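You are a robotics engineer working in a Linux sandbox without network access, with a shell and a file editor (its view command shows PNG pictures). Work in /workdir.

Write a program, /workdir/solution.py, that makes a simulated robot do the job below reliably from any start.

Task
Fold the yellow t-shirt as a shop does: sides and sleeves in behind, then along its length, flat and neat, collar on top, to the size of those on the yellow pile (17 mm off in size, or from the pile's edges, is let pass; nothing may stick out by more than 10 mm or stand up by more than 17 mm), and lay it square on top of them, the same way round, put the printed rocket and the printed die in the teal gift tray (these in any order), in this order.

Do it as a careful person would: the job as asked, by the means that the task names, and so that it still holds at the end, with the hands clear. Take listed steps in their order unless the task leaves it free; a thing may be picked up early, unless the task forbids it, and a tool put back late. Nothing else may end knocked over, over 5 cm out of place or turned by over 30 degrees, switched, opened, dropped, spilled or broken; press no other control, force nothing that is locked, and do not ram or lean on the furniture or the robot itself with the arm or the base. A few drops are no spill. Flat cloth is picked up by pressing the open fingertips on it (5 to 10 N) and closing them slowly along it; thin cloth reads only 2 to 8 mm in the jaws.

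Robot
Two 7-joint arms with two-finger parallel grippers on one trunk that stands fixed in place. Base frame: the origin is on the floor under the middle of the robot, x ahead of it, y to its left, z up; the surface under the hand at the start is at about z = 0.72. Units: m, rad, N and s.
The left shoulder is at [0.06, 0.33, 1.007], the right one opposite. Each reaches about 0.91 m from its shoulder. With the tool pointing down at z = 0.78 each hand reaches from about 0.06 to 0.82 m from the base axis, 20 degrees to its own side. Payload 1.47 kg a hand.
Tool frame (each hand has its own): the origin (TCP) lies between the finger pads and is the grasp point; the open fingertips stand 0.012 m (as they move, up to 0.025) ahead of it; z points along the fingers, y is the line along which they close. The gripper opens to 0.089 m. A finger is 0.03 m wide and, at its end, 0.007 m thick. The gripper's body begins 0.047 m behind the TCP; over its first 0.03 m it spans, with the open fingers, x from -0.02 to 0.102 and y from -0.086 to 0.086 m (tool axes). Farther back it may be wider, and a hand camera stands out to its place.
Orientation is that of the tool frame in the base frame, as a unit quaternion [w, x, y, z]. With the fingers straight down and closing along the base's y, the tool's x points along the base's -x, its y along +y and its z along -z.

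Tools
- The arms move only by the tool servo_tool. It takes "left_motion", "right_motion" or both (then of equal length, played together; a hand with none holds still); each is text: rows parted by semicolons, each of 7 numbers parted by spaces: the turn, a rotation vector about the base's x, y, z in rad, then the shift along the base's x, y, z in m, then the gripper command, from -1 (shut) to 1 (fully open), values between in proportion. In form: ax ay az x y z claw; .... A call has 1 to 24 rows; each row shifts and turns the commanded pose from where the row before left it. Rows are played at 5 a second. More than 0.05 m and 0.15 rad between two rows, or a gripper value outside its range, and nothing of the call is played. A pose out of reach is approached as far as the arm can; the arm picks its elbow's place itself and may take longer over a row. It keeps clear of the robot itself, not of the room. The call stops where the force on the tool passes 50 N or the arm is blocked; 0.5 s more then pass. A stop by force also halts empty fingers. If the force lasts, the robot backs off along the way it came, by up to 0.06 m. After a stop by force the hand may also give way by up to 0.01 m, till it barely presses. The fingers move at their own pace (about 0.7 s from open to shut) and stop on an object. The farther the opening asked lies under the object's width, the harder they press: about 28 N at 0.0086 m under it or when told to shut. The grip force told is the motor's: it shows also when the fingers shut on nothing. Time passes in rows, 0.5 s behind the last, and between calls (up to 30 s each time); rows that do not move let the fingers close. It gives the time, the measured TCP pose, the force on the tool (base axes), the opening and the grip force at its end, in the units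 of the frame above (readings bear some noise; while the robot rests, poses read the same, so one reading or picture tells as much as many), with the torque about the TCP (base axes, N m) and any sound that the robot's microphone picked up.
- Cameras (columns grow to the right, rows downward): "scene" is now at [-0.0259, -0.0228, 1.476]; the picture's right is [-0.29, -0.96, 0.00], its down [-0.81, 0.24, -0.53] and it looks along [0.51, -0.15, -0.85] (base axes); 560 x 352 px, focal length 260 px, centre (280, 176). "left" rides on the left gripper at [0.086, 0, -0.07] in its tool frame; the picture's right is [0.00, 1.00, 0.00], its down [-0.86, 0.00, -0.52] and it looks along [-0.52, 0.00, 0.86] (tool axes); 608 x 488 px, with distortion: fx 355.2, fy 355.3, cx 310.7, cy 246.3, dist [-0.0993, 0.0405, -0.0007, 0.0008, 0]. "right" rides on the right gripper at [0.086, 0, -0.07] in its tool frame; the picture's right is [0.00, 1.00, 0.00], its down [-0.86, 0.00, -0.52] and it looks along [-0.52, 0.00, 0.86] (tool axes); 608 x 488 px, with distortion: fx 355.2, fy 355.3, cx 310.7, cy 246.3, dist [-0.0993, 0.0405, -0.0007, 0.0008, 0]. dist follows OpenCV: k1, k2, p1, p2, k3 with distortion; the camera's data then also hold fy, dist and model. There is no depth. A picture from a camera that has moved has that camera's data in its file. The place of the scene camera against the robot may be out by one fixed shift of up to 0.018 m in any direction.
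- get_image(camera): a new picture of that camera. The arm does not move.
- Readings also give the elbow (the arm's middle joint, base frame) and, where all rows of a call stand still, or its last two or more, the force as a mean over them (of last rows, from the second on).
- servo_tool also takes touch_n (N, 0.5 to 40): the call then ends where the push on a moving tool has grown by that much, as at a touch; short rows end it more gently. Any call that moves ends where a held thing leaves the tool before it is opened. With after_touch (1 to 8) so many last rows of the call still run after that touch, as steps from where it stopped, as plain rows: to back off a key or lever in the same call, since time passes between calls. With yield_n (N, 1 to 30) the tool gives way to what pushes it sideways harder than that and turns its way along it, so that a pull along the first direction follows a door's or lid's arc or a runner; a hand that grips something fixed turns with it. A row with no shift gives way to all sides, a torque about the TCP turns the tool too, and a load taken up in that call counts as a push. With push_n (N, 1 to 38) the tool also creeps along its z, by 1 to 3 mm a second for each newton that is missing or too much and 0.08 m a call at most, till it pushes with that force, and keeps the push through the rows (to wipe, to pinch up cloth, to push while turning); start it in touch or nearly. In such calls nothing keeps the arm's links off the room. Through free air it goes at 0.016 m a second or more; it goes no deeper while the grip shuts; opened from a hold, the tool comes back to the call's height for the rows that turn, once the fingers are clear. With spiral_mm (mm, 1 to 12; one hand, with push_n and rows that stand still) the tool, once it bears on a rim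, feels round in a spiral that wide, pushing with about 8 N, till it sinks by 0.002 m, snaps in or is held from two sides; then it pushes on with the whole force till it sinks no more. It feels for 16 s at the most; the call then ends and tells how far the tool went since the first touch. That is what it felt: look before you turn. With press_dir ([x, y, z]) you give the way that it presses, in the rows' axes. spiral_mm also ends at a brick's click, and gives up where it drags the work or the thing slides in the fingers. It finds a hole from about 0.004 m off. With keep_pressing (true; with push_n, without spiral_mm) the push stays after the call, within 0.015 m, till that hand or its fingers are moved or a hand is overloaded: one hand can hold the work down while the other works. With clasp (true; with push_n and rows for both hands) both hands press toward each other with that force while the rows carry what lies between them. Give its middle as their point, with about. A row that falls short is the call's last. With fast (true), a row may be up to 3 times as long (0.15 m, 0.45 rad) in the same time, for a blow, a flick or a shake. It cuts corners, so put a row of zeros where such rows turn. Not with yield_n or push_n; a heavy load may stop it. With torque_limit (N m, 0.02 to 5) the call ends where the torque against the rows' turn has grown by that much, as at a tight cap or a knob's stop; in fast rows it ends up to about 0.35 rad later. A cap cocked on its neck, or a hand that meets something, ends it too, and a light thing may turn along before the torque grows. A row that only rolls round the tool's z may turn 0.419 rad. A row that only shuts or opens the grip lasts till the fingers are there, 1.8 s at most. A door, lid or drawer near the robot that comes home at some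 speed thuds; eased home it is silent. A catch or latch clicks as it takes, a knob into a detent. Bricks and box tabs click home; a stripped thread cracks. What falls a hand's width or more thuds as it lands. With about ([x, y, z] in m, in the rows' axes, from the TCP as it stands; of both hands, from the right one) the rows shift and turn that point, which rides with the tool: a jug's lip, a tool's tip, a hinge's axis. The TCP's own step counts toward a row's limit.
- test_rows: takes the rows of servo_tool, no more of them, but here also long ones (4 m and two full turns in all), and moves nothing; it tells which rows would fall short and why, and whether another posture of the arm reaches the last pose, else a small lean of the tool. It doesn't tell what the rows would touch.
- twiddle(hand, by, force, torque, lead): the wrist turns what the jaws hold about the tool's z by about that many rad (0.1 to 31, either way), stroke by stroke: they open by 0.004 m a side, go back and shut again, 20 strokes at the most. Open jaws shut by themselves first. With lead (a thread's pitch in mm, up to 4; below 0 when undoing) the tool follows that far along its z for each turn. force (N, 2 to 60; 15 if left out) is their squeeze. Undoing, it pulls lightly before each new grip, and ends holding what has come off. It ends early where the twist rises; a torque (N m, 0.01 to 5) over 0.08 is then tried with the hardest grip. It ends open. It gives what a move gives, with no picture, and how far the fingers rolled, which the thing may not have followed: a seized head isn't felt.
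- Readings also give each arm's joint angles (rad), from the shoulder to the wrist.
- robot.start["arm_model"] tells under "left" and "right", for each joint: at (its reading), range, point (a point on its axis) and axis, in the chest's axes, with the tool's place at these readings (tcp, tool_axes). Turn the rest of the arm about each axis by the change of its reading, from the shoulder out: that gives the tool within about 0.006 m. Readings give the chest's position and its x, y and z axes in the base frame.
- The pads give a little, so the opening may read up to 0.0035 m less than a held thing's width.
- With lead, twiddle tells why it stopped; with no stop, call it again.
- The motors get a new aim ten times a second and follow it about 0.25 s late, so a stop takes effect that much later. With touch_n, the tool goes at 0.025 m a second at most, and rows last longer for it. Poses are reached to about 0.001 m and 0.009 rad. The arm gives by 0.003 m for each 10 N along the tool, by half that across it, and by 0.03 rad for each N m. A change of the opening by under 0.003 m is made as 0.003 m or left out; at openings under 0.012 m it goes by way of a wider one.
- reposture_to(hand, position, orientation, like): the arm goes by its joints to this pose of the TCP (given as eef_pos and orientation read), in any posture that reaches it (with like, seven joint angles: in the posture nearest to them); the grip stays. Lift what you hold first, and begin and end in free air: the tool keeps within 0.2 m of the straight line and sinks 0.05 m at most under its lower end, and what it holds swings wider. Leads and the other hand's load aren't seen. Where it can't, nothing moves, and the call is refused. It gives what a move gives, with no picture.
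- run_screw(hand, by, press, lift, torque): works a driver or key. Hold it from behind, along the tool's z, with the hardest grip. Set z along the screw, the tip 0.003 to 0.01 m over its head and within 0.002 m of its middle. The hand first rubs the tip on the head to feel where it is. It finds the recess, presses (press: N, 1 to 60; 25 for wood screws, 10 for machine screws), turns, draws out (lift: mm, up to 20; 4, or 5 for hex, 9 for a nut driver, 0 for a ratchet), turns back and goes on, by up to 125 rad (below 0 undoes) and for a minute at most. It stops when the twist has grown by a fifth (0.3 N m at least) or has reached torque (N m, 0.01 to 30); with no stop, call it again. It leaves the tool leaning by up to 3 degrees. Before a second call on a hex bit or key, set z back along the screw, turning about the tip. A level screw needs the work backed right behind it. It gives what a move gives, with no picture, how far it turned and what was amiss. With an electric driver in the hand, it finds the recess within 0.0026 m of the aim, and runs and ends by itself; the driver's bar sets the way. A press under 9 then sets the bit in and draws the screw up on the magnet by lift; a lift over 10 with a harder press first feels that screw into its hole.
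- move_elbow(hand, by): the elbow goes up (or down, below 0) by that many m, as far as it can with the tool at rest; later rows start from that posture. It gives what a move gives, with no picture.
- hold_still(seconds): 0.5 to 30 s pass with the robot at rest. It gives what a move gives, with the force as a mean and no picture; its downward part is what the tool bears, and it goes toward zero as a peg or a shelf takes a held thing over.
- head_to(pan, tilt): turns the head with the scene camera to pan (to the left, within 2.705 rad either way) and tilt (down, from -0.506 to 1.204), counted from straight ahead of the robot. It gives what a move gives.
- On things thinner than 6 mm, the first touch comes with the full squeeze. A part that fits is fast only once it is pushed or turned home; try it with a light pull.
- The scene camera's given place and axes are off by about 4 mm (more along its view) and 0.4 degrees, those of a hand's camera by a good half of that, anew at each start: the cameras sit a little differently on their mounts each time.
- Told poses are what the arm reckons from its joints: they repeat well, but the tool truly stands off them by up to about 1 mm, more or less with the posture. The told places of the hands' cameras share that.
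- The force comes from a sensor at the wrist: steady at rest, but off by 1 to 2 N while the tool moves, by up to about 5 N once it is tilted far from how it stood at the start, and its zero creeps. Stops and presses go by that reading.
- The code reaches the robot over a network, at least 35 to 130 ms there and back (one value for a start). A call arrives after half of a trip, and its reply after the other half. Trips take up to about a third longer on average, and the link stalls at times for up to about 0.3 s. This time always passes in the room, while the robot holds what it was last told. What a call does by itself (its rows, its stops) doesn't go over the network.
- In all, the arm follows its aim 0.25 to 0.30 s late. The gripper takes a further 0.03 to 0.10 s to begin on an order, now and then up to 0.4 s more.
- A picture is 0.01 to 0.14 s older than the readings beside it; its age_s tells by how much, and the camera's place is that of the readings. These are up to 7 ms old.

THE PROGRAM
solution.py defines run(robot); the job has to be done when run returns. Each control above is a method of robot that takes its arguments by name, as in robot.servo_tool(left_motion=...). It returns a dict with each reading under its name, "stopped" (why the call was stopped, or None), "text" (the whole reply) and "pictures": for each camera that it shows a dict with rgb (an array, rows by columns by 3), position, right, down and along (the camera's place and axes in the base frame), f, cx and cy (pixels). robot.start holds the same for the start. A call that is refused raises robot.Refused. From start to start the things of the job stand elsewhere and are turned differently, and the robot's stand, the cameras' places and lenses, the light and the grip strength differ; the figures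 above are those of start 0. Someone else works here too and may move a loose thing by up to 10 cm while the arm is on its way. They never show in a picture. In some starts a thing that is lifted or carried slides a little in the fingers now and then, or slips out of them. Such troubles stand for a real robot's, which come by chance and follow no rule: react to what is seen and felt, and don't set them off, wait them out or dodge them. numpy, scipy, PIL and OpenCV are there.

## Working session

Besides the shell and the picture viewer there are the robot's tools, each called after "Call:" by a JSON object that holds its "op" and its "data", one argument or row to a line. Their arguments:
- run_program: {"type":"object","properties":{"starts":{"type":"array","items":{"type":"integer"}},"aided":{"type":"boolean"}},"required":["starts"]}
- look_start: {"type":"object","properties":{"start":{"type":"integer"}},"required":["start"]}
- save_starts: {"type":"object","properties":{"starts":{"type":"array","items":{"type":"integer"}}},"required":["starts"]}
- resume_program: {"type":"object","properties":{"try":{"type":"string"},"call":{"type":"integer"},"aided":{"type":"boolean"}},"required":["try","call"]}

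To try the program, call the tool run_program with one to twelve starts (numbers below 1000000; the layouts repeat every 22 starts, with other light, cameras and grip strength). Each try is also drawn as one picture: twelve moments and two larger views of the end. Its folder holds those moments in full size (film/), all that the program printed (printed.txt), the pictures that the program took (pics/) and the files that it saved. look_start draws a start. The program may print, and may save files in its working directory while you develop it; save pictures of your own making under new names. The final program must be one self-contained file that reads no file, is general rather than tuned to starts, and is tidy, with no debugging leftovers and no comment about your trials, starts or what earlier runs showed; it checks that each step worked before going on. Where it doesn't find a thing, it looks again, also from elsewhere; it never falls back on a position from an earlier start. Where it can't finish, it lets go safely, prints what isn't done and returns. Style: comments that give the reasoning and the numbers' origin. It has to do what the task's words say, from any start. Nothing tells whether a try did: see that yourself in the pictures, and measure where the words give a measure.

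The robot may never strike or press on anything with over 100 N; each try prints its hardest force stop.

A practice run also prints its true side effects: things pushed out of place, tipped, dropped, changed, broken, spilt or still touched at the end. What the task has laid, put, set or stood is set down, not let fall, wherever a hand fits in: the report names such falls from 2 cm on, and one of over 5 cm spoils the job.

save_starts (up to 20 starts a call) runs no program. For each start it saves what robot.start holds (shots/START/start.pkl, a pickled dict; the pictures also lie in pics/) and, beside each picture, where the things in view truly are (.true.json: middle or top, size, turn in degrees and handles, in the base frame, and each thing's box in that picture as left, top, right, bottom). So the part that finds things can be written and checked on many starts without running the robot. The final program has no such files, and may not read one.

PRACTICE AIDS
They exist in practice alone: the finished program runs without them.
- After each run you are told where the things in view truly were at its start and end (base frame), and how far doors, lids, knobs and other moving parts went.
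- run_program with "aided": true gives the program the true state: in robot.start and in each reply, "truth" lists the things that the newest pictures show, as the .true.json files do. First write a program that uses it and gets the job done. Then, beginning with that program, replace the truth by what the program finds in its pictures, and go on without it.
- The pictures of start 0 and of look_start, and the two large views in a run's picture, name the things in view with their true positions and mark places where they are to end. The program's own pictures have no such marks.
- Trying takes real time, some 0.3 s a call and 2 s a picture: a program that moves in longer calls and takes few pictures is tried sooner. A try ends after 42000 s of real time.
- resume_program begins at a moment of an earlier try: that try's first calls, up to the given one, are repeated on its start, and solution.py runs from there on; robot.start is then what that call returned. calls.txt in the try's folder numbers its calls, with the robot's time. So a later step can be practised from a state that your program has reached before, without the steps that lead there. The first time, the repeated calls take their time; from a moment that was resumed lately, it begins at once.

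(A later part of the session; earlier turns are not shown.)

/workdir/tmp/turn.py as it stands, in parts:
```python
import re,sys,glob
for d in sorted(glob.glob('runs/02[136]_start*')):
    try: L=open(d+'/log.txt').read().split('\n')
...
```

```bash
cd /workdir && cat src/c_steps.py
```

```text
# -------------------------------------------------------------------------------- the table

# The shirt is 0.332 wide and 0.443 long, up to the collar's tips, which stand 0.015 beyond the
# shoulders. Those on the pile are 0.189 by 0.229 at the most, and the two are 0.042 high.
PILE_WIDTH, PILE_LENGTH, PILE_TOP = 0.189, 0.229, 0.042
LAID_TOP = PILE_TOP + 0.012 # where the outline of a third shirt on the pile lies
WIDTH = 0.177               # between the side folds; their curl adds 8 mm
LAYER = 0.0009              # what one layer of the shirt adds to the jaws' opening
ROOM = {'pile': 0.025, 'die': 0.035, 'tray': 0.035, 'rocket': 0.06}     # kept free round the cloth


class Layout:
    """Where everything lies, from four pictures by the hands' cameras."""

    def __init__(self, rig):
        for height, aside in ((0.52, 0.33), (0.56, 0.24), (0.48, 0.42)):
            shots = []
            for x, tilt in ((0.48, 0.2), (0.66, 0.5)):
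                rig.travel({hand: camera_pose(hand, vec(x, aside * np.sign(SHOULDER[hand][1])), height, 0, tilt)
                            for hand in HANDS})
                shots += [rig.picture(hand) for hand in HANDS]
            if self.take_from(shots) and self.pile.mean(0)[1] > 0:
                rig.set_mirror(-int(rig.mirror[1]))
                for shot in shots:
                    shot.update({name: shot[name] * (1, -1, 1) for name in ('position', 'right', 'down', 'along')})
            if self.take_from(shots):
                break
        else:
            raise Trouble('the spread shirt and the pile were not both found')
        # The cloth has to be kept clear of the small things, so none of them may stay unseen.
        for name, outline in self.things.items():
            if outline is None:
                self.things[name] = find(rig, name)

    def take_from(self, shots):
        outlines = sorted(yellow_map(shots, 0.004), key=area_of, reverse=True)
        # Spread out, the shirt covers four times what a folded one does.
        if len(outlines) < 2 or not 0.015 < area_of(outlines[1]) < 0.5 * area_of(outlines[0]):
            return False
        self.shirt = FlatShirt(outlines[0])
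        self.collar_inner = not self.shirt.collar_far       # the inner hand takes the near end
        near = outlines[1].mean(0)
        self.pile = max(yellow_map(shots, PILE_TOP / 2), key=lambda outline: depth_inside(outline, near))
        self.things = {name: best_sighting(shots, name) for name in THINGS}
        self.edge = near_edge(shots, self.shirt.outline[:, 0].min())
        return True

    def obstacles(self):
        return {**self.things, 'pile': self.pile}

    def small_things(self):
        return np.concatenate(list(self.things.values()))


def find(rig, name, near=None):
    """A small thing's outline from close and straight above. Where it isn't, looks wider, then all over."""
    def look(xy, height):
        shot = rig.look(xy, height, INNER, azimuth(xy - SHOULDER[INNER]), 0.45)
        return best_sighting([shot], name)

    places = [] if near is None else [(near, 0.25), (near, 0.45)]
    places += [(vec(x, y), 0.45) for y in (0.12, 0.38, -0.1) for x in (0.66, 0.42)]
    for xy, height in places:
        outline = look(xy, height)
        for _ in range(3):
            if outline is None:
                break
            if height < 0.3 and norm(outline.mean(0) - xy) < 0.03:
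                return outline
            xy, height = outline.mean(0), 0.25
            outline = look(xy, height)
    raise Trouble(f'the {name} was not found')


def see_cloth(rig, near, height, camera, heading, tilt=0.35):
    """A picture of the cloth at that place, from the height `camera`, and its outline. Where it isn't,
    a wide look from higher up and nearer the robot's middle tells where to go."""
    shot = rig.look(near, camera, OUTER, heading, tilt)
    try:
        return shot, yellow_outline(shot, near, height)
    except Trouble:
        near = yellow_outline(rig.look((near + vec(0.45, -0.3)) / 2, 0.55), near, height, 0.25).mean(0)
    shot = rig.look(near, camera, OUTER, heading, tilt)
    return shot, yellow_outline(shot, near, height)


def strain(hand, xy, height=0.0):
    """By how much the place lies outside what the hand reaches with its fingers straight down."""
    distance = wrist_distance(hand, pose(xy, height, 0))
    return max(0.0, distance - WRIST_FARTHEST, WRIST_NEAREST + 0.02 - distance)


def plan_place(shape, obstacles, edge, collar_inner):
    """Where to lay the turned shirt: the middle of its fold line, and that line's way outward.

    `shape` is its outline, along and across that line. It must keep clear of the other things,
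    and lie so that the inner hand reaches the grips that follow.
    """
    cell, corner = 0.002, vec(-0.5, -0.3)
    free = cv2.fillPoly(np.ones((500, 500), np.uint8), [((shape - corner) / cell).astype(np.int32)], 0)
    clearance = cell * (cv2.distanceTransform(free, cv2.DIST_L2, 5) - cv2.distanceTransform(1 - free, cv2.DIST_L2, 5))
    inner_end = shape[:, 0].min()
    second_grip = shape[np.argmax(shape[:, 1])] if collar_inner else shape[np.argmax(shape @ (-1, 1))]

    def crowding(middle, along):
        total = 0.0
        for name, outline in obstacles.items():
            local = (outline[::3] - middle) @ np.stack([along, left_of(along)], 1)
            column, row = np.clip((local - corner) / cell, 0, 499).astype(int).T
            total += max(0.0, ROOM[name] - clearance[row, column].min())
        return total

    def cost(place):
        middle, along = place

        def at(s, t):
            return middle + along * s + left_of(along) * t
        overhang = max(0.0, edge + 0.035 - at(inner_end, 0)[0], edge + 0.035 - at(-inner_end, 0)[0])
        return (20 * (crowding(middle, along) + overhang)
                + strain(INNER, at(*second_grip)) + strain(INNER, at(0, WIDTH - 0.02))
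                + strain(OUTER, at(-inner_end, -0.04)) + strain(OUTER, at(0, 0.02))
                + 0.4 * abs(at(inner_end, WIDTH / 2)[1] - 0.04) + 0.06 * abs(along[0]) + 0.1 * abs(middle[0] - 0.35))

    return min(((vec(x, y), unit(np.radians(angle))) for x in np.arange(0.33, 0.42, 0.015)
                for y in np.arange(-0.34, -0.1, 0.008) for angle in range(-100, -74, 5)), key=cost)


# ------------------------------------------------------------------------------- pinching cloth

class Grip:
    """A pinch: one fingertip stays on the cloth at `anchor`, the other gathers `width` of cloth
    toward it, going the way `toward`. Where the anchor stands on `layers` of cloth and the gathering
    finger on the table, a tilt keeps both down."""

    def __init__(self, hand, anchor, toward, width, camera, layers=2, tilt=0.0):
        self.hand, self.anchor, self.toward, self.camera = hand, anchor, toward, camera
        self.width, self.layers, self.tilt = min(width, OPEN - 0.003), layers, tilt
        q = self.closed_by(0)
        q[3] = yaw_for(hand, q[:2], camera)
        # Leaning along the fingertips' edge keeps both of them on the cloth. It starts 3 mm clear.
        self.pose = within_reach(hand, q, left_of(toward))
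        self.pose[2] += 0.003 + FINGER_WIDTH / 2 * abs(self.pose[4:6] @ left_of(toward))

    def greater(self):
        """A grip that starts farther out and ends deeper in, for a layer that this one missed."""
        return Grip(self.hand, self.anchor + 0.006 * self.toward, self.toward, self.width + 0.011, self.camera,
                    self.layers, self.tilt)

    def closed_by(self, part):
        """The pose that rests on whichever finger meets something first."""
        width = self.width * (1 - part)
        gap, slope = width / np.cos(self.tilt), np.sin(self.tilt)
        height = max(self.layers * LAYER - gap / 2 * slope, (gap / 2 + FINGER_END) * slope)
        return pose(self.anchor - self.toward * width / 2, height - drawn_back(gap), 0, self.toward * self.tilt, gap)

    def closing(self, q):
        """The rows that shut the hand from q. The last two give the fingers time to come home."""
        return [shifted(q + self.closed_by(part) - self.closed_by(0), gap=self.closed_by(part)[6] * (part < 0.9))
                for part in (0.18, 0.36, 0.54, 0.72, 0.9, 0.93, 0.96)]


def edge_grip(hand, edge, inward, depth, camera, layers=2, tilt=0.1):
    """A grip on an edge: the gathering finger starts on the table, 12 mm off it, and takes all layers."""
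    return Grip(hand, edge + inward * depth, inward, depth + 0.012, camera, layers, tilt)


def beside(grip):
    """Where a hand waits for its grip: on its own side of it, and over everything on the table."""
    return shifted(grip.pose, (0, 0.1 * np.sign(SHOULDER[grip.hand][1])), height=0.14)


def hover(rig, *grips):
    rig.travel({grip.hand: beside(grip) for grip in grips})
    rig.move({grip.hand: [within_reach(grip.hand, shifted(grip.pose, height=0.11)), shifted(grip.pose, up=0.05)]
              for grip in grips})
    rig.aim_at_measured(*(grip.hand for grip in grips))


def pinch(rig, *grips, wanted=1, fewest=1):
    """Presses with 7 N, closes slowly and lifts a little. A hand whose opening tells of fewer layers
    than wanted lays them back and tries again; the third time, the fewest will do."""
    grips = {grip.hand: grip for grip in grips}
    for layers in (wanted, wanted, fewest):
        rig.move({hand: grip.pose for hand, grip in grips.items()}, step=0.03)
        # The hands go no deeper while they shut, so the press has to be there first.
        for _ in range(5):
            rig.move({hand: shifted(rig.aim[hand], up=-0.0005) for hand in grips}, rows=3, push_n=7)
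            if all(rig.read(hand, 'contact_force')[2] > 4 for hand in grips):
                break
        rig.move({hand: grip.closing(rig.aim[hand]) for hand, grip in grips.items()}, push_n=7)
        rig.move({hand: shifted(rig.aim[hand], up=0.025) for hand in grips}, step=0.015)
        grips = {hand: grip.greater() for hand, grip in grips.items() if not rig.holds(hand, layers * LAYER)}
        if not grips:
            return
        rig.move({hand: shifted(rig.aim[hand], -0.008 * grip.toward, up=-0.012) for hand, grip in grips.items()},
                 step=0.015)
        let_go(rig, {hand: -grip.toward for hand, grip in grips.items()}, rise=False)
        rig.move({hand: shifted(grip.pose, up=0.05) for hand, grip in grips.items()}, rows=2)
    put_down(rig)
    raise Missed('a pinch did not take the cloth')


def take_corners(rig, outline, ahead, depth, cameras, layers, lean, drawn=0.0, **counts):
    """Pinches both corners of the end from which the cloth goes `ahead`, `depth` from its very tip.

    A fingertip that isn't flat on the table rides over the lowest layers. Side by side the hands can't
    both stand upright, so they pinch in turn, and the first leans out of the second's way. A deep first
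    pinch leaves the second corner `drawn` inward.
    """
    left = left_of(ahead)
    line = (outline @ ahead).min() + depth
    sides = span(outline, left, -line)
    grips = {}
    for hand, lane in ((INNER, sides[1] - 0.017), (OUTER, sides[0] + 0.017 + drawn)):   # the finger's full width on it
        edge = span(outline, ahead, lane, 0.009)[0]
        grips[hand] = edge_grip(hand, ahead * edge + left * lane, ahead, line - edge, cameras[hand], layers)
    rig.travel({INNER: beside(grips[INNER]), OUTER: shifted(beside(grips[OUTER]), -0.04 * left)})
    hover(rig, grips[INNER])
    pinch(rig, grips[INNER], **counts)
    rig.move({INNER: shifted(rig.aim[INNER], up=-0.005, lean=ahead * grips[INNER].tilt - left * lean)})
    hover(rig, grips[OUTER])
    pinch(rig, grips[OUTER], **counts)
    return Pair(rig)


def put_down(rig):
    """Lowers whatever is held till it touches or is just over the table, lets go and rises."""
    holding = [hand for hand in HANDS if rig.aim[hand][6] < LAYER]
    if holding:
        rig.move({hand: within_reach(hand, shifted(rig.aim[hand], height=0.012)) for hand in holding},
                 step=0.02, touch_n=4)
        rig.move({hand: shifted(rig.aim[hand], gap=min(OPEN, rig.read(hand, 'opening') + 0.02)) for hand in holding},
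                 rows=3)
    rig.rise(*HANDS)


def let_go(rig, ways, stroke=0.035, lift=0.02, gap=0.025, rise=True):
    """Opens to `gap` and draws off low, so that the finger behind strokes the pinched edge down."""
    paths = {}
    for hand, way in ways.items():
        # However wide the jaws open, that finger goes back no farther, and no higher, than at 25 mm.
        q, more = rig.aim[hand], (gap - 0.025) / 2
        opened = shifted(q, way * more, up=0.003 + more * (q[4:6] @ way) - drawn_back(gap), gap=gap)
        path = [q + (opened - q) * part for part in (1 / 3, 2 / 3, 1)]
        paths[hand] = [within_reach(hand, q) for q in path + [shifted(opened, way * stroke, up=lift - 0.003)]]
    with suppress(OutOfReach):      # the cloth is free, even if the stroke ends short
        rig.move(paths, step=0.022)
    if rise:
        rig.rise(*ways)


def carry(rig, paths, aside=None, **options):
    """Moves the hands with their cloth. Given `aside`, the inner hand gains reach by leaning that way only."""
    rig.move({hand: [within_reach(hand, q, aside if hand == INNER else None) for q in path]
              for hand, path in paths.items()}, **options)
    if not all(rig.holds(hand) for hand in paths):
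        raise Trouble('the cloth slipped from the fingers')


class Pair:
    """Both hands as one: they keep their distance, and their yaw against the line between them."""

    def __init__(self, rig):
        inner, outer = rig.aim[INNER], rig.aim[OUTER]
        self.middle, self.half = (inner[:2] + outer[:2]) / 2, norm(outer[:2] - inner[:2]) / 2
        self.angle = azimuth(outer[:2] - inner[:2])
        self.yaws = {INNER: inner[3], OUTER: outer[3]}

    def paths(self, *stations):
        """Each station: middle, height, angle of the line from the inner hand to the outer, lean, splay."""
        return {hand: [pose(middle + sign * self.half * unit(angle), height, self.yaws[hand] + wrap(angle - self.angle),
                            lean - sign * splay * unit(angle)) for middle, height, angle, lean, splay in stations]
                for hand, sign in ((INNER, -1), (OUTER, 1))}


NO_LEAN = vec(0, 0)


# ---------------------------------------------------------------------------------- the folds

def take_fold_line(rig, shirt, points):
    """Pinches the spread shirt at both points. If the far one is out of reach, or the arms would
    meet there, the inner hand first draws the shirt nearer by its own."""
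    def grip(hand, point):
        return Grip(hand, point - 0.02 * shirt.inward, -shirt.inward, 0.04, azimuth(shirt.axis))

    near = grip(INNER, points[INNER])
    rig.travel({OUTER: shifted(rig.parked(OUTER), (0, -0.1))})
    hover(rig, near)
    if not lies_there(rig.picture(INNER), 'yellow', shirt.outline, 0.004, points[INNER]):
        put_down(rig)
        raise Missed('the shirt does not lie where it was seen')
< truncated lines 294-736 >
...7, 0.38, drawn=0.003, wanted=5.7, fewest=3.5)
    pair.half += 0.002
    back = [(pair.middle + ahead * 0.025, 0.08, pair.angle, ahead * 0.2, SPLAY),
            (pair.middle - ahead * 0.012, 0.02, pair.angle, -ahead * 0.3, SPLAY)]

    def give_back(why):
        carry(rig, pair.paths(*back), step=0.025)
        let_go(rig, {hand: -ahead for hand in HANDS}, 0.06, 0.01, WIDE)
        raise Missed(why)

    carry(rig, pair.paths(back[0]), step=0.03)
    # The outer camera sees in under the lifted end. A missed shoulder shows there as 3 square cm or more.
    # A collar's tip that droops from the inner hand can show as 5, but that hand then has all eight layers.
    under = ahead * (tip + 0.0225) + left * (middle @ left)
    allowed = 8e-4 if rig.holds(INNER, 7.5 * LAYER) else 1.2e-4
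    if yellow_area(rig.picture(OUTER), under, ahead, 0.045, PILE_WIDTH) > allowed:
        give_back('a layer of the folded shirt stayed on the table')

    # The hands get the same place on the pile as they have on the shirt. It comes to lie turned about its
    # fold by 2 degrees toward the inner hand, so they aim as far the other way.
    inward = left_of(pile.collar) * np.sign(pile.collar[0])
    aim = Pile(pile.middle + inward * ((pair.middle - middle) @ left - 0.004),
               unit(azimuth(pile.collar - 0.035 * inward)))
    way = laying(aim, length, pair.middle @ ahead - tip, wrap(pair.angle - azimuth(-left)))
    over, clear = way[0][:2]
    lifted = pair.middle + ahead * 0.11
    rising = [(lifted, clear - 0.04, pair.angle, NO_LEAN, SPLAY),
              (lifted + 0.2 * (over - lifted), clear, pair.angle, NO_LEAN, SPLAY)]
    carry(rig, pair.paths(*rising, way[0]), step=0.03, aside=inward)
    # Seen slantwise from here, the print of a pile that nobody has moved is within 8 mm of its place.
    mark = print_of(rig.picture(OUTER), rectangle(pile.middle, pile.collar, PILE_LENGTH, PILE_WIDTH), PILE_TOP - 0.008)
    if mark is None or norm(mark - pile.mark) > 0.02:
        carry(rig, pair.paths(*rising[::-1]), step=0.03, aside=inward)
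        give_back('the pile does not stand where it was seen')
    carry(rig, pair.paths(*way[1:3]), step=0.025, aside=inward)
    with suppress(OutOfReach):      # a shirt that is laid a little short is drawn into place afterwards
        carry(rig, pair.paths(*way[3:]), step=0.025, aside=inward)
    let_go(rig, {hand: pile.collar for hand in HANDS}, 0.06, 0.01, WIDE)    # deep pinches take a long, low stroke


ASKEW = 0.07                # a turn that takes the corners 8 mm off those of the pile


def fingers_at(xy, way, gap, tilt=0.0):
    """The outer hand's pose with its jaws along `way` and its lower fingertip at height 0."""
    camera = azimuth(left_of(way) * np.copysign(1, left_of(way) @ (1, -1)))     # not toward the shoulder
    height = (gap / 2 + FINGER_END) * np.sin(tilt) - drawn_back(gap)
    return pose(xy, height, yaw_for(OUTER, xy, camera), way * tilt, gap)


def press_along(rig, path, force):
    """Sets the outer hand on top of the pile in the first of these poses, and presses on through the others."""
    # Leaning along the fingertips' edge keeps both of them on the cloth.
    leaning = within_reach(OUTER, shifted(path[-1], up=PILE_TOP), unit(path[-1][3])) - shifted(path[-1], up=PILE_TOP)
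    over = shifted(path[0] + leaning, up=PILE_TOP + 0.05)
    if rig.aim[OUTER][2] > over[2] + 0.03:
        rig.travel({OUTER: over, INNER: rig.parked(INNER)})
    rig.move({OUTER: over})
    rig.move({OUTER: shifted(over, up=-0.05)}, step=0.01, touch_n=force)
    if path[1:]:
        rig.move({OUTER: shifted(rig.aim[OUTER], up=-0.0005)}, rows=3, push_n=force)
        rig.move({OUTER: [rig.aim[OUTER] + q - path[0] for q in path[1:]]}, step=0.006, push_n=force)
    rig.move({OUTER: shifted(rig.aim[OUTER], height=path[-1][2] + PILE_TOP + 0.05)})


def centre_on_pile(rig, pile):
    """Where the shirt's print isn't over that of the shirt below, draws it there with both fingertips."""
    mark = see_pile(rig, pile.middle, pile.collar, LAID_TOP).mark
    goal = pile.mark + 0.004 * pile.collar      # the new shirt has that much more cloth below its print
    if norm(goal - mark) > 0.007:               # two looks at one print differ by less
        way = unit(azimuth(goal - mark))
        # Cloth follows only a pull, so the fingers go on its leading side.
        press_along(rig, [fingers_at(xy + 0.05 * way, left_of(way), 0.08) for xy in (mark, goal)], 4)


def square_on_pile(rig, pile):
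    """Where the shirt lies askew, draws its fold sideways: it turns about its centre of percussion."""
    laid = see_pile(rig, pile.middle, pile.collar, LAID_TOP)
    turn = wrap(azimuth(laid.collar) - azimuth(pile.collar))
    if abs(turn) > ASKEW:
        way = left_of(laid.collar) * np.sign(turn)
        start = laid.middle - 0.075 * laid.collar + 0.055 * way
        press_along(rig, [fingers_at(start + way * drawn, laid.collar, 0.04) for drawn in (0, 0.14 * abs(turn))], 4)
        centre_on_pile(rig, pile)


def smooth_shoulders(rig, pile):
    """One fingertip holds the chest. As the jaws open, the other strokes the shoulder flat: 5 mm
    higher, it can't take the load and drag the shirt along."""
    for side in (left_of(pile.collar), -left_of(pile.collar)):
        start, way = pile.middle + pile.collar * 0.015 + side * 0.06, unit(azimuth(pile.collar + 0.12 * side))
        press_along(rig, [fingers_at(start + way * gap / 2, way, gap, np.arcsin(0.005 / (gap + FINGER_END)))
                          for gap in np.linspace(0.02, OPEN - 0.002, 10)], 6)


def pat_down(rig, pile):
    """Pats down the fold and the sleeves under the chest, four fingertip places across."""
    for ahead, aside in ((0.0, -0.022), (0.0, 0.022), (-0.085, 0.022), (-0.085, -0.022)):
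        xy = pile.middle + pile.collar * ahead + left_of(pile.collar) * aside
        press_along(rig, [fingers_at(xy, left_of(pile.collar), OPEN)], 8)


def tidy(rig, pile):
    """Makes the laid shirt neat."""
    for step in (centre_on_pile, smooth_shoulders, centre_on_pile, square_on_pile, pat_down):
        try:
            step(rig, pile)
        except OutOfReach:      # the shirt is on the pile all the same, and is looked over afterwards
            rig.rise(OUTER)


def onto_pile(rig, layout, middle, along):
    """Brings shirt and pile together where both hands reach them, then puts the pile back."""
    outline, box = see_folded(rig, middle, -along)
    home = see_pile(rig, layout.pile.mean(0))
    path, station = plan_swing(box, home, layout.obstacles(), layout.edge)
    outline, box = see_folded(rig, *attempt(swing_round, rig, outline, box, path))
    things = layout.small_things()
    # The pile's middle stays well on the table.
    bounds = vec(layout.edge + 0.07, min(home.middle[1], -0.6) - 0.01)
    pile = home

    def fetch_and_lay():
        nonlocal pile
        pile = see_pile(rig, pile.middle, pile.collar)
        pile = slide_pile(rig, pile, station, np.concatenate([outline, things]), bounds, 0.017)
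        # Pushing may have shifted the shirts on each other; the print tells where the top one is.
        to_middle = home.middle - home.mark
        top = Pile(pile.mark + norm(to_middle) * unit(azimuth(to_middle) + azimuth(pile.collar) - azimuth(home.collar)),
                   pile.collar, mark=pile.mark)
        lay_on_pile(rig, box, top)
        tidy(rig, top)

    try:
        attempt(fetch_and_lay)
    except Trouble:
        put_down(rig)
        slide_pile(rig, see_pile(rig, pile.middle, pile.collar), home, things, bounds, 0.015)
        raise
    laid = see_pile(rig, pile.middle, pile.collar, LAID_TOP)
    back = slide_pile(rig, laid, home, things, bounds, 0.007, LAID_TOP)
    if max(laid.length - PILE_LENGTH, laid.width - PILE_WIDTH, norm(laid.mark - pile.mark)) > 0.03:
        raise Trouble('the shirt does not lie square on the pile')
    if norm(back.middle - home.middle) > 0.05:
        raise Trouble('the pile is not back in its place')


# ------------------------------------------------------------------------- the rocket and the die

TRAY_FLOOR, TRAY_RIM = 0.004, 0.03


def thickest_part(outline):
    """The middle of the greatest circle inside the outline: the rocket's body, without its fins."""
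    corner = outline.min(0) - 0.002
    mask = cv2.fillPoly(np.zeros((300, 300), np.uint8), [((outline - corner) / 0.0005).astype(np.int32)], 1)
    depth = cv2.distanceTransform(mask, cv2.DIST_L2, 5)
    rows, columns = np.nonzero(depth > 0.85 * depth.max())
    return corner + 0.0005 * vec(columns.mean(), rows.mean())


def plan_grip(name, outline, others):
    """The open hand's pose round the thing, and how wide that is between the fingers. The hand opens
    wide and takes it by the middle, unless something else leaves no room for that."""
    middle, axis, length, width = box_of(outline, unit(0))
    # The die measures 0.028. The rocket is 0.062 long, and its body is 0.024 thick.
    if name == 'die':
        height, holds = 0.008, [(middle, azimuth(axis) + i * PI / 2, 0.028) for i in range(4)]
    elif max(length, width) > 0.052:        # it lies on its side: take it across, else by nose and tail
        heading, body = azimuth(axis if length > width else left_of(axis)), thickest_part(outline)
        height, holds = 0.005, [(middle, heading + i * PI / 2, 0.062) if i % 2 else (body, heading + i * PI / 2, 0.024)
                                for i in range(4)]
    else:                                   # it stands: the fingertips stay above its fins
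        body = thickest_part(outline)
        height, holds = 0.022, [(body, i * PI / 6, 0.024) for i in range(12)]

    def cost(grip):
        xy, heading, size, spare, off = grip
        room = gap_to_box(others, xy, unit(heading), FINGER_WIDTH, size + spare + 2 * FINGER_END + 0.006)
        return (5 * max(0.0, 0.008 - room) + 0.002 * abs(wrap(heading - azimuth(xy - SHOULDER[INNER])))
                + 0.6 * size - 0.4 * spare + 1.5 * abs(off))

    grips = [(xy + unit(heading) * off, heading, size, spare, off)
             for xy, heading, size in holds for spare in (0.032, 0.016) for off in (0, -0.006, 0.006)]
    xy, heading, size, spare, _ = min(grips, key=cost)
    q = pose(xy, height, yaw_for(INNER, xy, heading), gap=min(OPEN, size + spare))
    q = within_reach(INNER, q, unit(heading))
    return shifted(q, up=FINGER_WIDTH / 2 * norm(q[4:6])), size


def put_in_tray(rig, name, outline, tray, other):
    """Carries the thing low over the table and sets it down in the half of the tray away from the other."""
    def carry_to(q):
        """Whatever is gripped reads over 0.02."""
        if rig.holds(INNER, 0.012):
            rig.move({INNER: q}, step=0.03)
        if not rig.holds(INNER, 0.012):
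            rig.move({INNER: shifted(rig.aim[INNER], up=0.03, gap=0.05)})
            raise Missed(f'the {name} is not in the fingers')

    grip, size = plan_grip(name, outline, np.concatenate([tray, other]))
    over = shifted(grip, height=0.085)
    rig.travel({INNER: over})
    rig.move({INNER: over})
    # Someone may have moved it while the hand was on its way.
    if not any(norm(seen.mean(0) - outline.mean(0)) < 0.015 for seen in sightings(rig.picture(INNER), name)):
        raise Missed(f'the {name} does not stand where it was seen')
    if rig.move({INNER: grip}, step=0.02, touch_n=5):
        raise Missed(f'the fingers met something on their way down to the {name}')
    rig.move({INNER: shifted(grip, gap=size + 0.008)})
    grip = shifted(grip, gap=0)
    rig.move({INNER: grip}, rows=4)
    width = rig.read(INNER, 'opening')

    # The tray is 0.14 by 0.10 inside; the thing keeps 8 mm from its end.
    middle, axis, length, breadth = box_of(tray, unit(0))
    axis = axis if length > breadth else left_of(axis)
    radius = np.linalg.norm(outline - grip[:2], axis=1).max()
    spot = middle - axis * min(0.036, 0.062 - radius) * np.sign((other.mean(0) - middle) @ axis)
    # The jaws open across the tray, where there is room for them.
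    heading = azimuth(axis * np.sign(axis @ (spot - SHOULDER[INNER])))
    turn = yaw_for(INNER, spot, heading) - grip[3]
    lean = unit(azimuth(grip[4:6]) + turn) * norm(grip[4:6])
    down = within_reach(INNER, shifted(grip, spot - grip[:2], up=TRAY_FLOOR, turn=turn, lean=lean), unit(heading))
    # The rocket goes first, so neither has to pass over anything higher than the rim, or can fall far.
    lift = TRAY_RIM + 0.015
    carry_to(shifted(grip, up=lift))
    carry_to(shifted(down, up=lift - TRAY_FLOOR))
    if not lies_there(rig.picture(INNER), 'tray', tray, TRAY_RIM / 2, spot):
        down = grip
        carry_to(shifted(down, up=lift))
    carry_to(shifted(down, up=0.02))
    rig.move({INNER: shifted(down, up=-0.006)}, step=0.005, touch_n=2.5)
    rig.move({INNER: shifted(rig.aim[INNER], up=0.001, gap=min(OPEN, width + 0.018))}, rows=4)
    rig.move({INNER: shifted(rig.aim[INNER], height=0.09)}, step=0.025)


def fill_tray(rig, layout):
    """Looks at all three things before each go, and ends when it sees both in the tray."""
    places = {name: outline.mean(0) for name, outline in layout.things.items()}
    why = 'it does not stay there'
    for _ in range(10):
        outlines = {name: find(rig, name, places[name]) for name in ('die', 'rocket', 'tray')}
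        places = {name: outline.mean(0) for name, outline in outlines.items()}
        outside = [name for name in ('rocket', 'die') if depth_inside(outlines['tray'], places[name]) < 0.012]
        if not outside:
            return
        name, other = ('rocket', 'die') if 'rocket' in outside else ('die', 'rocket')
        try:
            put_in_tray(rig, name, outlines[name], outlines['tray'], outlines[other])
            places[name] = rig.aim[INNER][:2]
        except Missed as missed:
            why = missed
    raise Trouble(f'the {name} was not seen in the tray: {why}')


# ------------------------------------------------------------------------------------ the job

def attempt(step, *arguments):
    """Gives a step that can be tried again three tries."""
    for _ in range(2):
        try:
            return step(*arguments)
        except Missed:
            continue
    return step(*arguments)


def run(robot):
    rig = Rig(robot)
    to_do = ['folding the shirt', 'laying it on the pile', 'putting the rocket and the die in the tray']
    try:
        layout, *place = attempt(turn_over, rig)
        for fold in (fold_second_side, fold_in_length):
            place = attempt(fold, rig, layout, *place)
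        to_do.pop(0)
        onto_pile(rig, layout, *place)
        to_do.pop(0)
        fill_tray(rig, layout)
    except Exception as trouble:        # whatever it was, nothing may be left hanging from the hands
        print(f'Not done: {", ".join(to_do)} ({trouble}).')
        try:
            put_down(rig)
        except (Trouble, robot.Refused) as stuck:
            print(f'The hands could not be cleared ({stuck}).')
```

```bash
cd /workdir && sed -i "s/02\[136\]_start/028_start/" tmp/turn.py && python3 tmp/turn.py; grep -h "LOG see_pile" runs/028_start295/log.txt | head -3; python3 tmp/fin2.py tmp/f028.png 028 tmp/t028.txt 4; for s in 286 288 289 290 293 295 296 297 302 303 305 306; do echo $s; cat runs/028_start$s/printed.txt | head -5; grep -c . runs/028_start$s/log.txt; grep -i "square_on\|bulge" runs/028_start$s/log.txt | grep -v PIC | head -5; done
```

```text
028_start286 F pile(0.40 -0.37   21) w [189, 186] a 22  -2.0 227x187 m( +8  -2) |  -1.1 228x187 m( +8  -1) |  -1.1 229x187 m( +9  -1) |  -1.0 232x185 m( +8  -2)
028_start288 N pile(0.46 -0.29 -172) w [185, 186] a  0  +0.6 221x184 m( +1  +3) |  -0.1 225x186 m( +5  +4) |  +0.1 226x186 m( +5  +4) |  +0.3 228x188 m( +3  +3)
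028_start289 N pile(0.46 -0.28 -172) w [192, 191] a 10  +1.3 224x188 m( +9  +5) |  +1.5 228x188 m(+10  +5) |  +1.4 230x189 m( +7  +3) |  +0.9 230x190 m( +6  +2)
028_start290 N pile(0.42 -0.40 -172) w [186, 180] a 25  +2.2 217x186 m( +6  -1) |  +2.0 225x186 m( +9  -2) |  +2.0 225x186 m( +9  -2) |  +2.0 226x185 m( +8  -2)
028_start293 F pile(0.43 -0.38   27) w [195, 189] a 19  -3.2 222x189 m( +0  +9) |  -4.2 218x192 m(+17 +11) |  -4.4 220x193 m( +8  +3) |  -3.9 221x192 m( +7  -0) |  -4.2 222x192 m( +7  -0)
028_start295 N pile(0.42 -0.40 -166) w [187, 183] a 12  +2.5 221x189 m( +1  +1) |  +2.7 227x189 m( +2  +1) |  +2.7 226x189 m( +2  +1) |  +3.0 229x189 m( +3  +2) |  +3.3 228x189 m( +1  +3)
028_start296 N pile(0.43 -0.41 -159) w [184, 182] a -2  +0.0 222x186 m(+13  +4) |  -0.3 227x185 m(+11  +0) |  -0.2 227x185 m(+11  +0) |  -0.5 229x184 m(+10  +0)
028_start297 F pile(0.40 -0.39   20) w [187, 183] a 15  -1.7 216x187 m( -2  -0) |  -4.0 221x189 m(+10  +3) |  -4.1 221x189 m(+10  +3) |  -3.4 222x187 m( +8  -2) |  -3.8 225x184 m( +8  -2)
028_start302 N pile(0.46 -0.33 -157) w [197, 190] a -3  +1.8 218x191 m( +3 -12) |  +2.0 224x194 m( +4  -8) |  +1.9 224x195 m( +5  -6) |  +2.3 225x195 m( +3  -7)
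028_start303 N pile(0.43 -0.35 -166) w [183, 181] a 10  +0.9 223x188 m( +3  +1) |  +3.0 224x197 m(+50 -15) |  +8.6 227x196 m(+14  +3) |  +6.1 229x195 m( +9 +12) |  +7.0 232x199 m(+10  +7)
028_start305 F pile(0.45 -0.35   21) w [186, 185] a -5  -1.7 221x188 m( +0  +3) |  -2.5 225x187 m( +2  +2) |  -2.6 225x188 m( +2  +2) |  -2.5 227x187 m( +1  +1) |  -2.6 228x187 m( +1  +1)
028_start306 N pile(0.45 -0.29 -170) w [185, 186] a -4  +1.8 220x187 m( +4  +5) |  +2.6 226x188 m( +6  +5) |  +2.5 226x188 m( +7  +5) |  +3.1 226x187 m( +6  +4)
LOG see_pile Pile([ 0.668 -0.681] -166.6 0.216 0.180 [ 0.684 -0.675])
LOG see_pile Pile([ 0.668 -0.681] -166.9 0.216 0.180 [ 0.684 -0.675])
LOG see_pile Pile([ 0.617 -0.45 ] -167.4 0.216 0.181 [ 0.633 -0.444])
286 232x186 +0deg past edges mm: collar +2 fold +1 left -5 right +3
288 228x189 -1deg past edges mm: collar -9 fold +7 left -1 right +2
289 230x191 +1deg past edges mm: collar -4 fold +6 left +2 right -1
290 225x185 -2deg past edges mm: collar +3 fold -5 left +1 right -0
293 222x192 -4deg past edges mm: collar -2 fold -2 left -3 right +11
296 229x185 -1deg past edges mm: collar -0 fold -1 left +6 right -7
297 225x184 -3deg past edges mm: collar +1 fold -2 left -5 right +6
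302 227x195 -0deg past edges mm: collar -6 fold +4 left +8 right -1
303 234x199 +6deg past edges mm: collar +13 fold -0 left +14 right +6
305 227x188 -3deg past edges mm: collar -4 fold +5 left +6 right -1
306 227x188 +3deg past edges mm: collar -0 fold +2 left -0 right +3
286
525
263.2 5944 onto_pile.tidy.square_on_pile.see_pile.look.travel n=2
288
526
LOG bulge 0.0013
262.7 6271 onto_pile.tidy.square_on_pile.see_pile.look.travel n=2
289
558
LOG bulge 0.0005
280.8 6002 onto_pile.tidy.square_on_pile.see_pile.look.travel.rise n=2
285.4 6015 onto_pile.tidy.square_on_pile.see_pile.look.travel n=20
290
522
LOG bulge 0.0013
261.1 5889 onto_pile.tidy.square_on_pile.see_pile.look.travel n=2
293
644
284.4 7427 onto_pile.tidy.square_on_pile.see_pile.look.travel.rise n=2
288.1 7437 onto_pile.tidy.square_on_pile.see_pile.look.travel n=16
290.9 7445 onto_pile.tidy.square_on_pile.press_along.travel n=10
291.7 7447 onto_pile.tidy.square_on_pile.press_along n=1
294.2 7495 onto_pile.tidy.square_on_pile.press_along n=5
295
562
LOG bulge 0.0008
269.6 5877 onto_pile.tidy.square_on_pile.see_pile.look.travel n=2
272.6 5887 onto_pile.tidy.square_on_pile.press_along.travel n=10
273.5 5889 onto_pile.tidy.square_on_pile.press_along n=1
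276.1 5964 onto_pile.tidy.square_on_pile.press_along n=5
296
530
LOG bulge 0.0009
279.7 6960 onto_pile.tidy.square_on_pile.see_pile.look.travel n=2
297
  ( Missed the rocket is not in the fingers ['put_in_tray', 'carry_to'] )
616
262.5 6279 onto_pile.tidy.square_on_pile.see_pile.look.travel n=2
265.4 6290 onto_pile.tidy.square_on_pile.press_along.travel n=10
266.2 6293 onto_pile.tidy.square_on_pile.press_along n=1
268.8 6387 onto_pile.tidy.square_on_pile.press_along n=5
270.1 6458 onto_pile.tidy.square_on_pile.press_along n=3
302
556
LOG bulge 0.0008
280.7 6610 onto_pile.tidy.square_on_pile.see_pile.look.travel.rise n=2
283.9 6619 onto_pile.tidy.square_on_pile.see_pile.look.travel n=10
303
606
LOG bulge 0.0002
293.4 6818 onto_pile.tidy.square_on_pile.see_pile.look.travel.rise n=2
295.7 6825 onto_pile.tidy.square_on_pile.see_pile.look.travel n=4
299.4 6838 onto_pile.tidy.square_on_pile.press_along.travel n=10
300.3 6841 onto_pile.tidy.square_on_pile.press_along n=1
305
  ( Missed the rocket is not in the fingers ['put_in_tray', 'carry_to'] )
626
272.2 5850 onto_pile.tidy.square_on_pile.see_pile.look.travel n=2
275.0 5861 onto_pile.tidy.square_on_pile.press_along.travel n=10
275.9 5864 onto_pile.tidy.square_on_pile.press_along n=1
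278.5 5934 onto_pile.tidy.square_on_pile.press_along n=5
279.7 5993 onto_pile.tidy.square_on_pile.press_along n=3
306
  ( Missed the rocket is not in the fingers ['put_in_tray', 'carry_to'] )
  ( Missed the rocket is not in the fingers ['put_in_tray', 'carry_to'] )
638
LOG bulge 0.0007
265.4 6142 onto_pile.tidy.square_on_pile.see_pile.look.travel n=2
```

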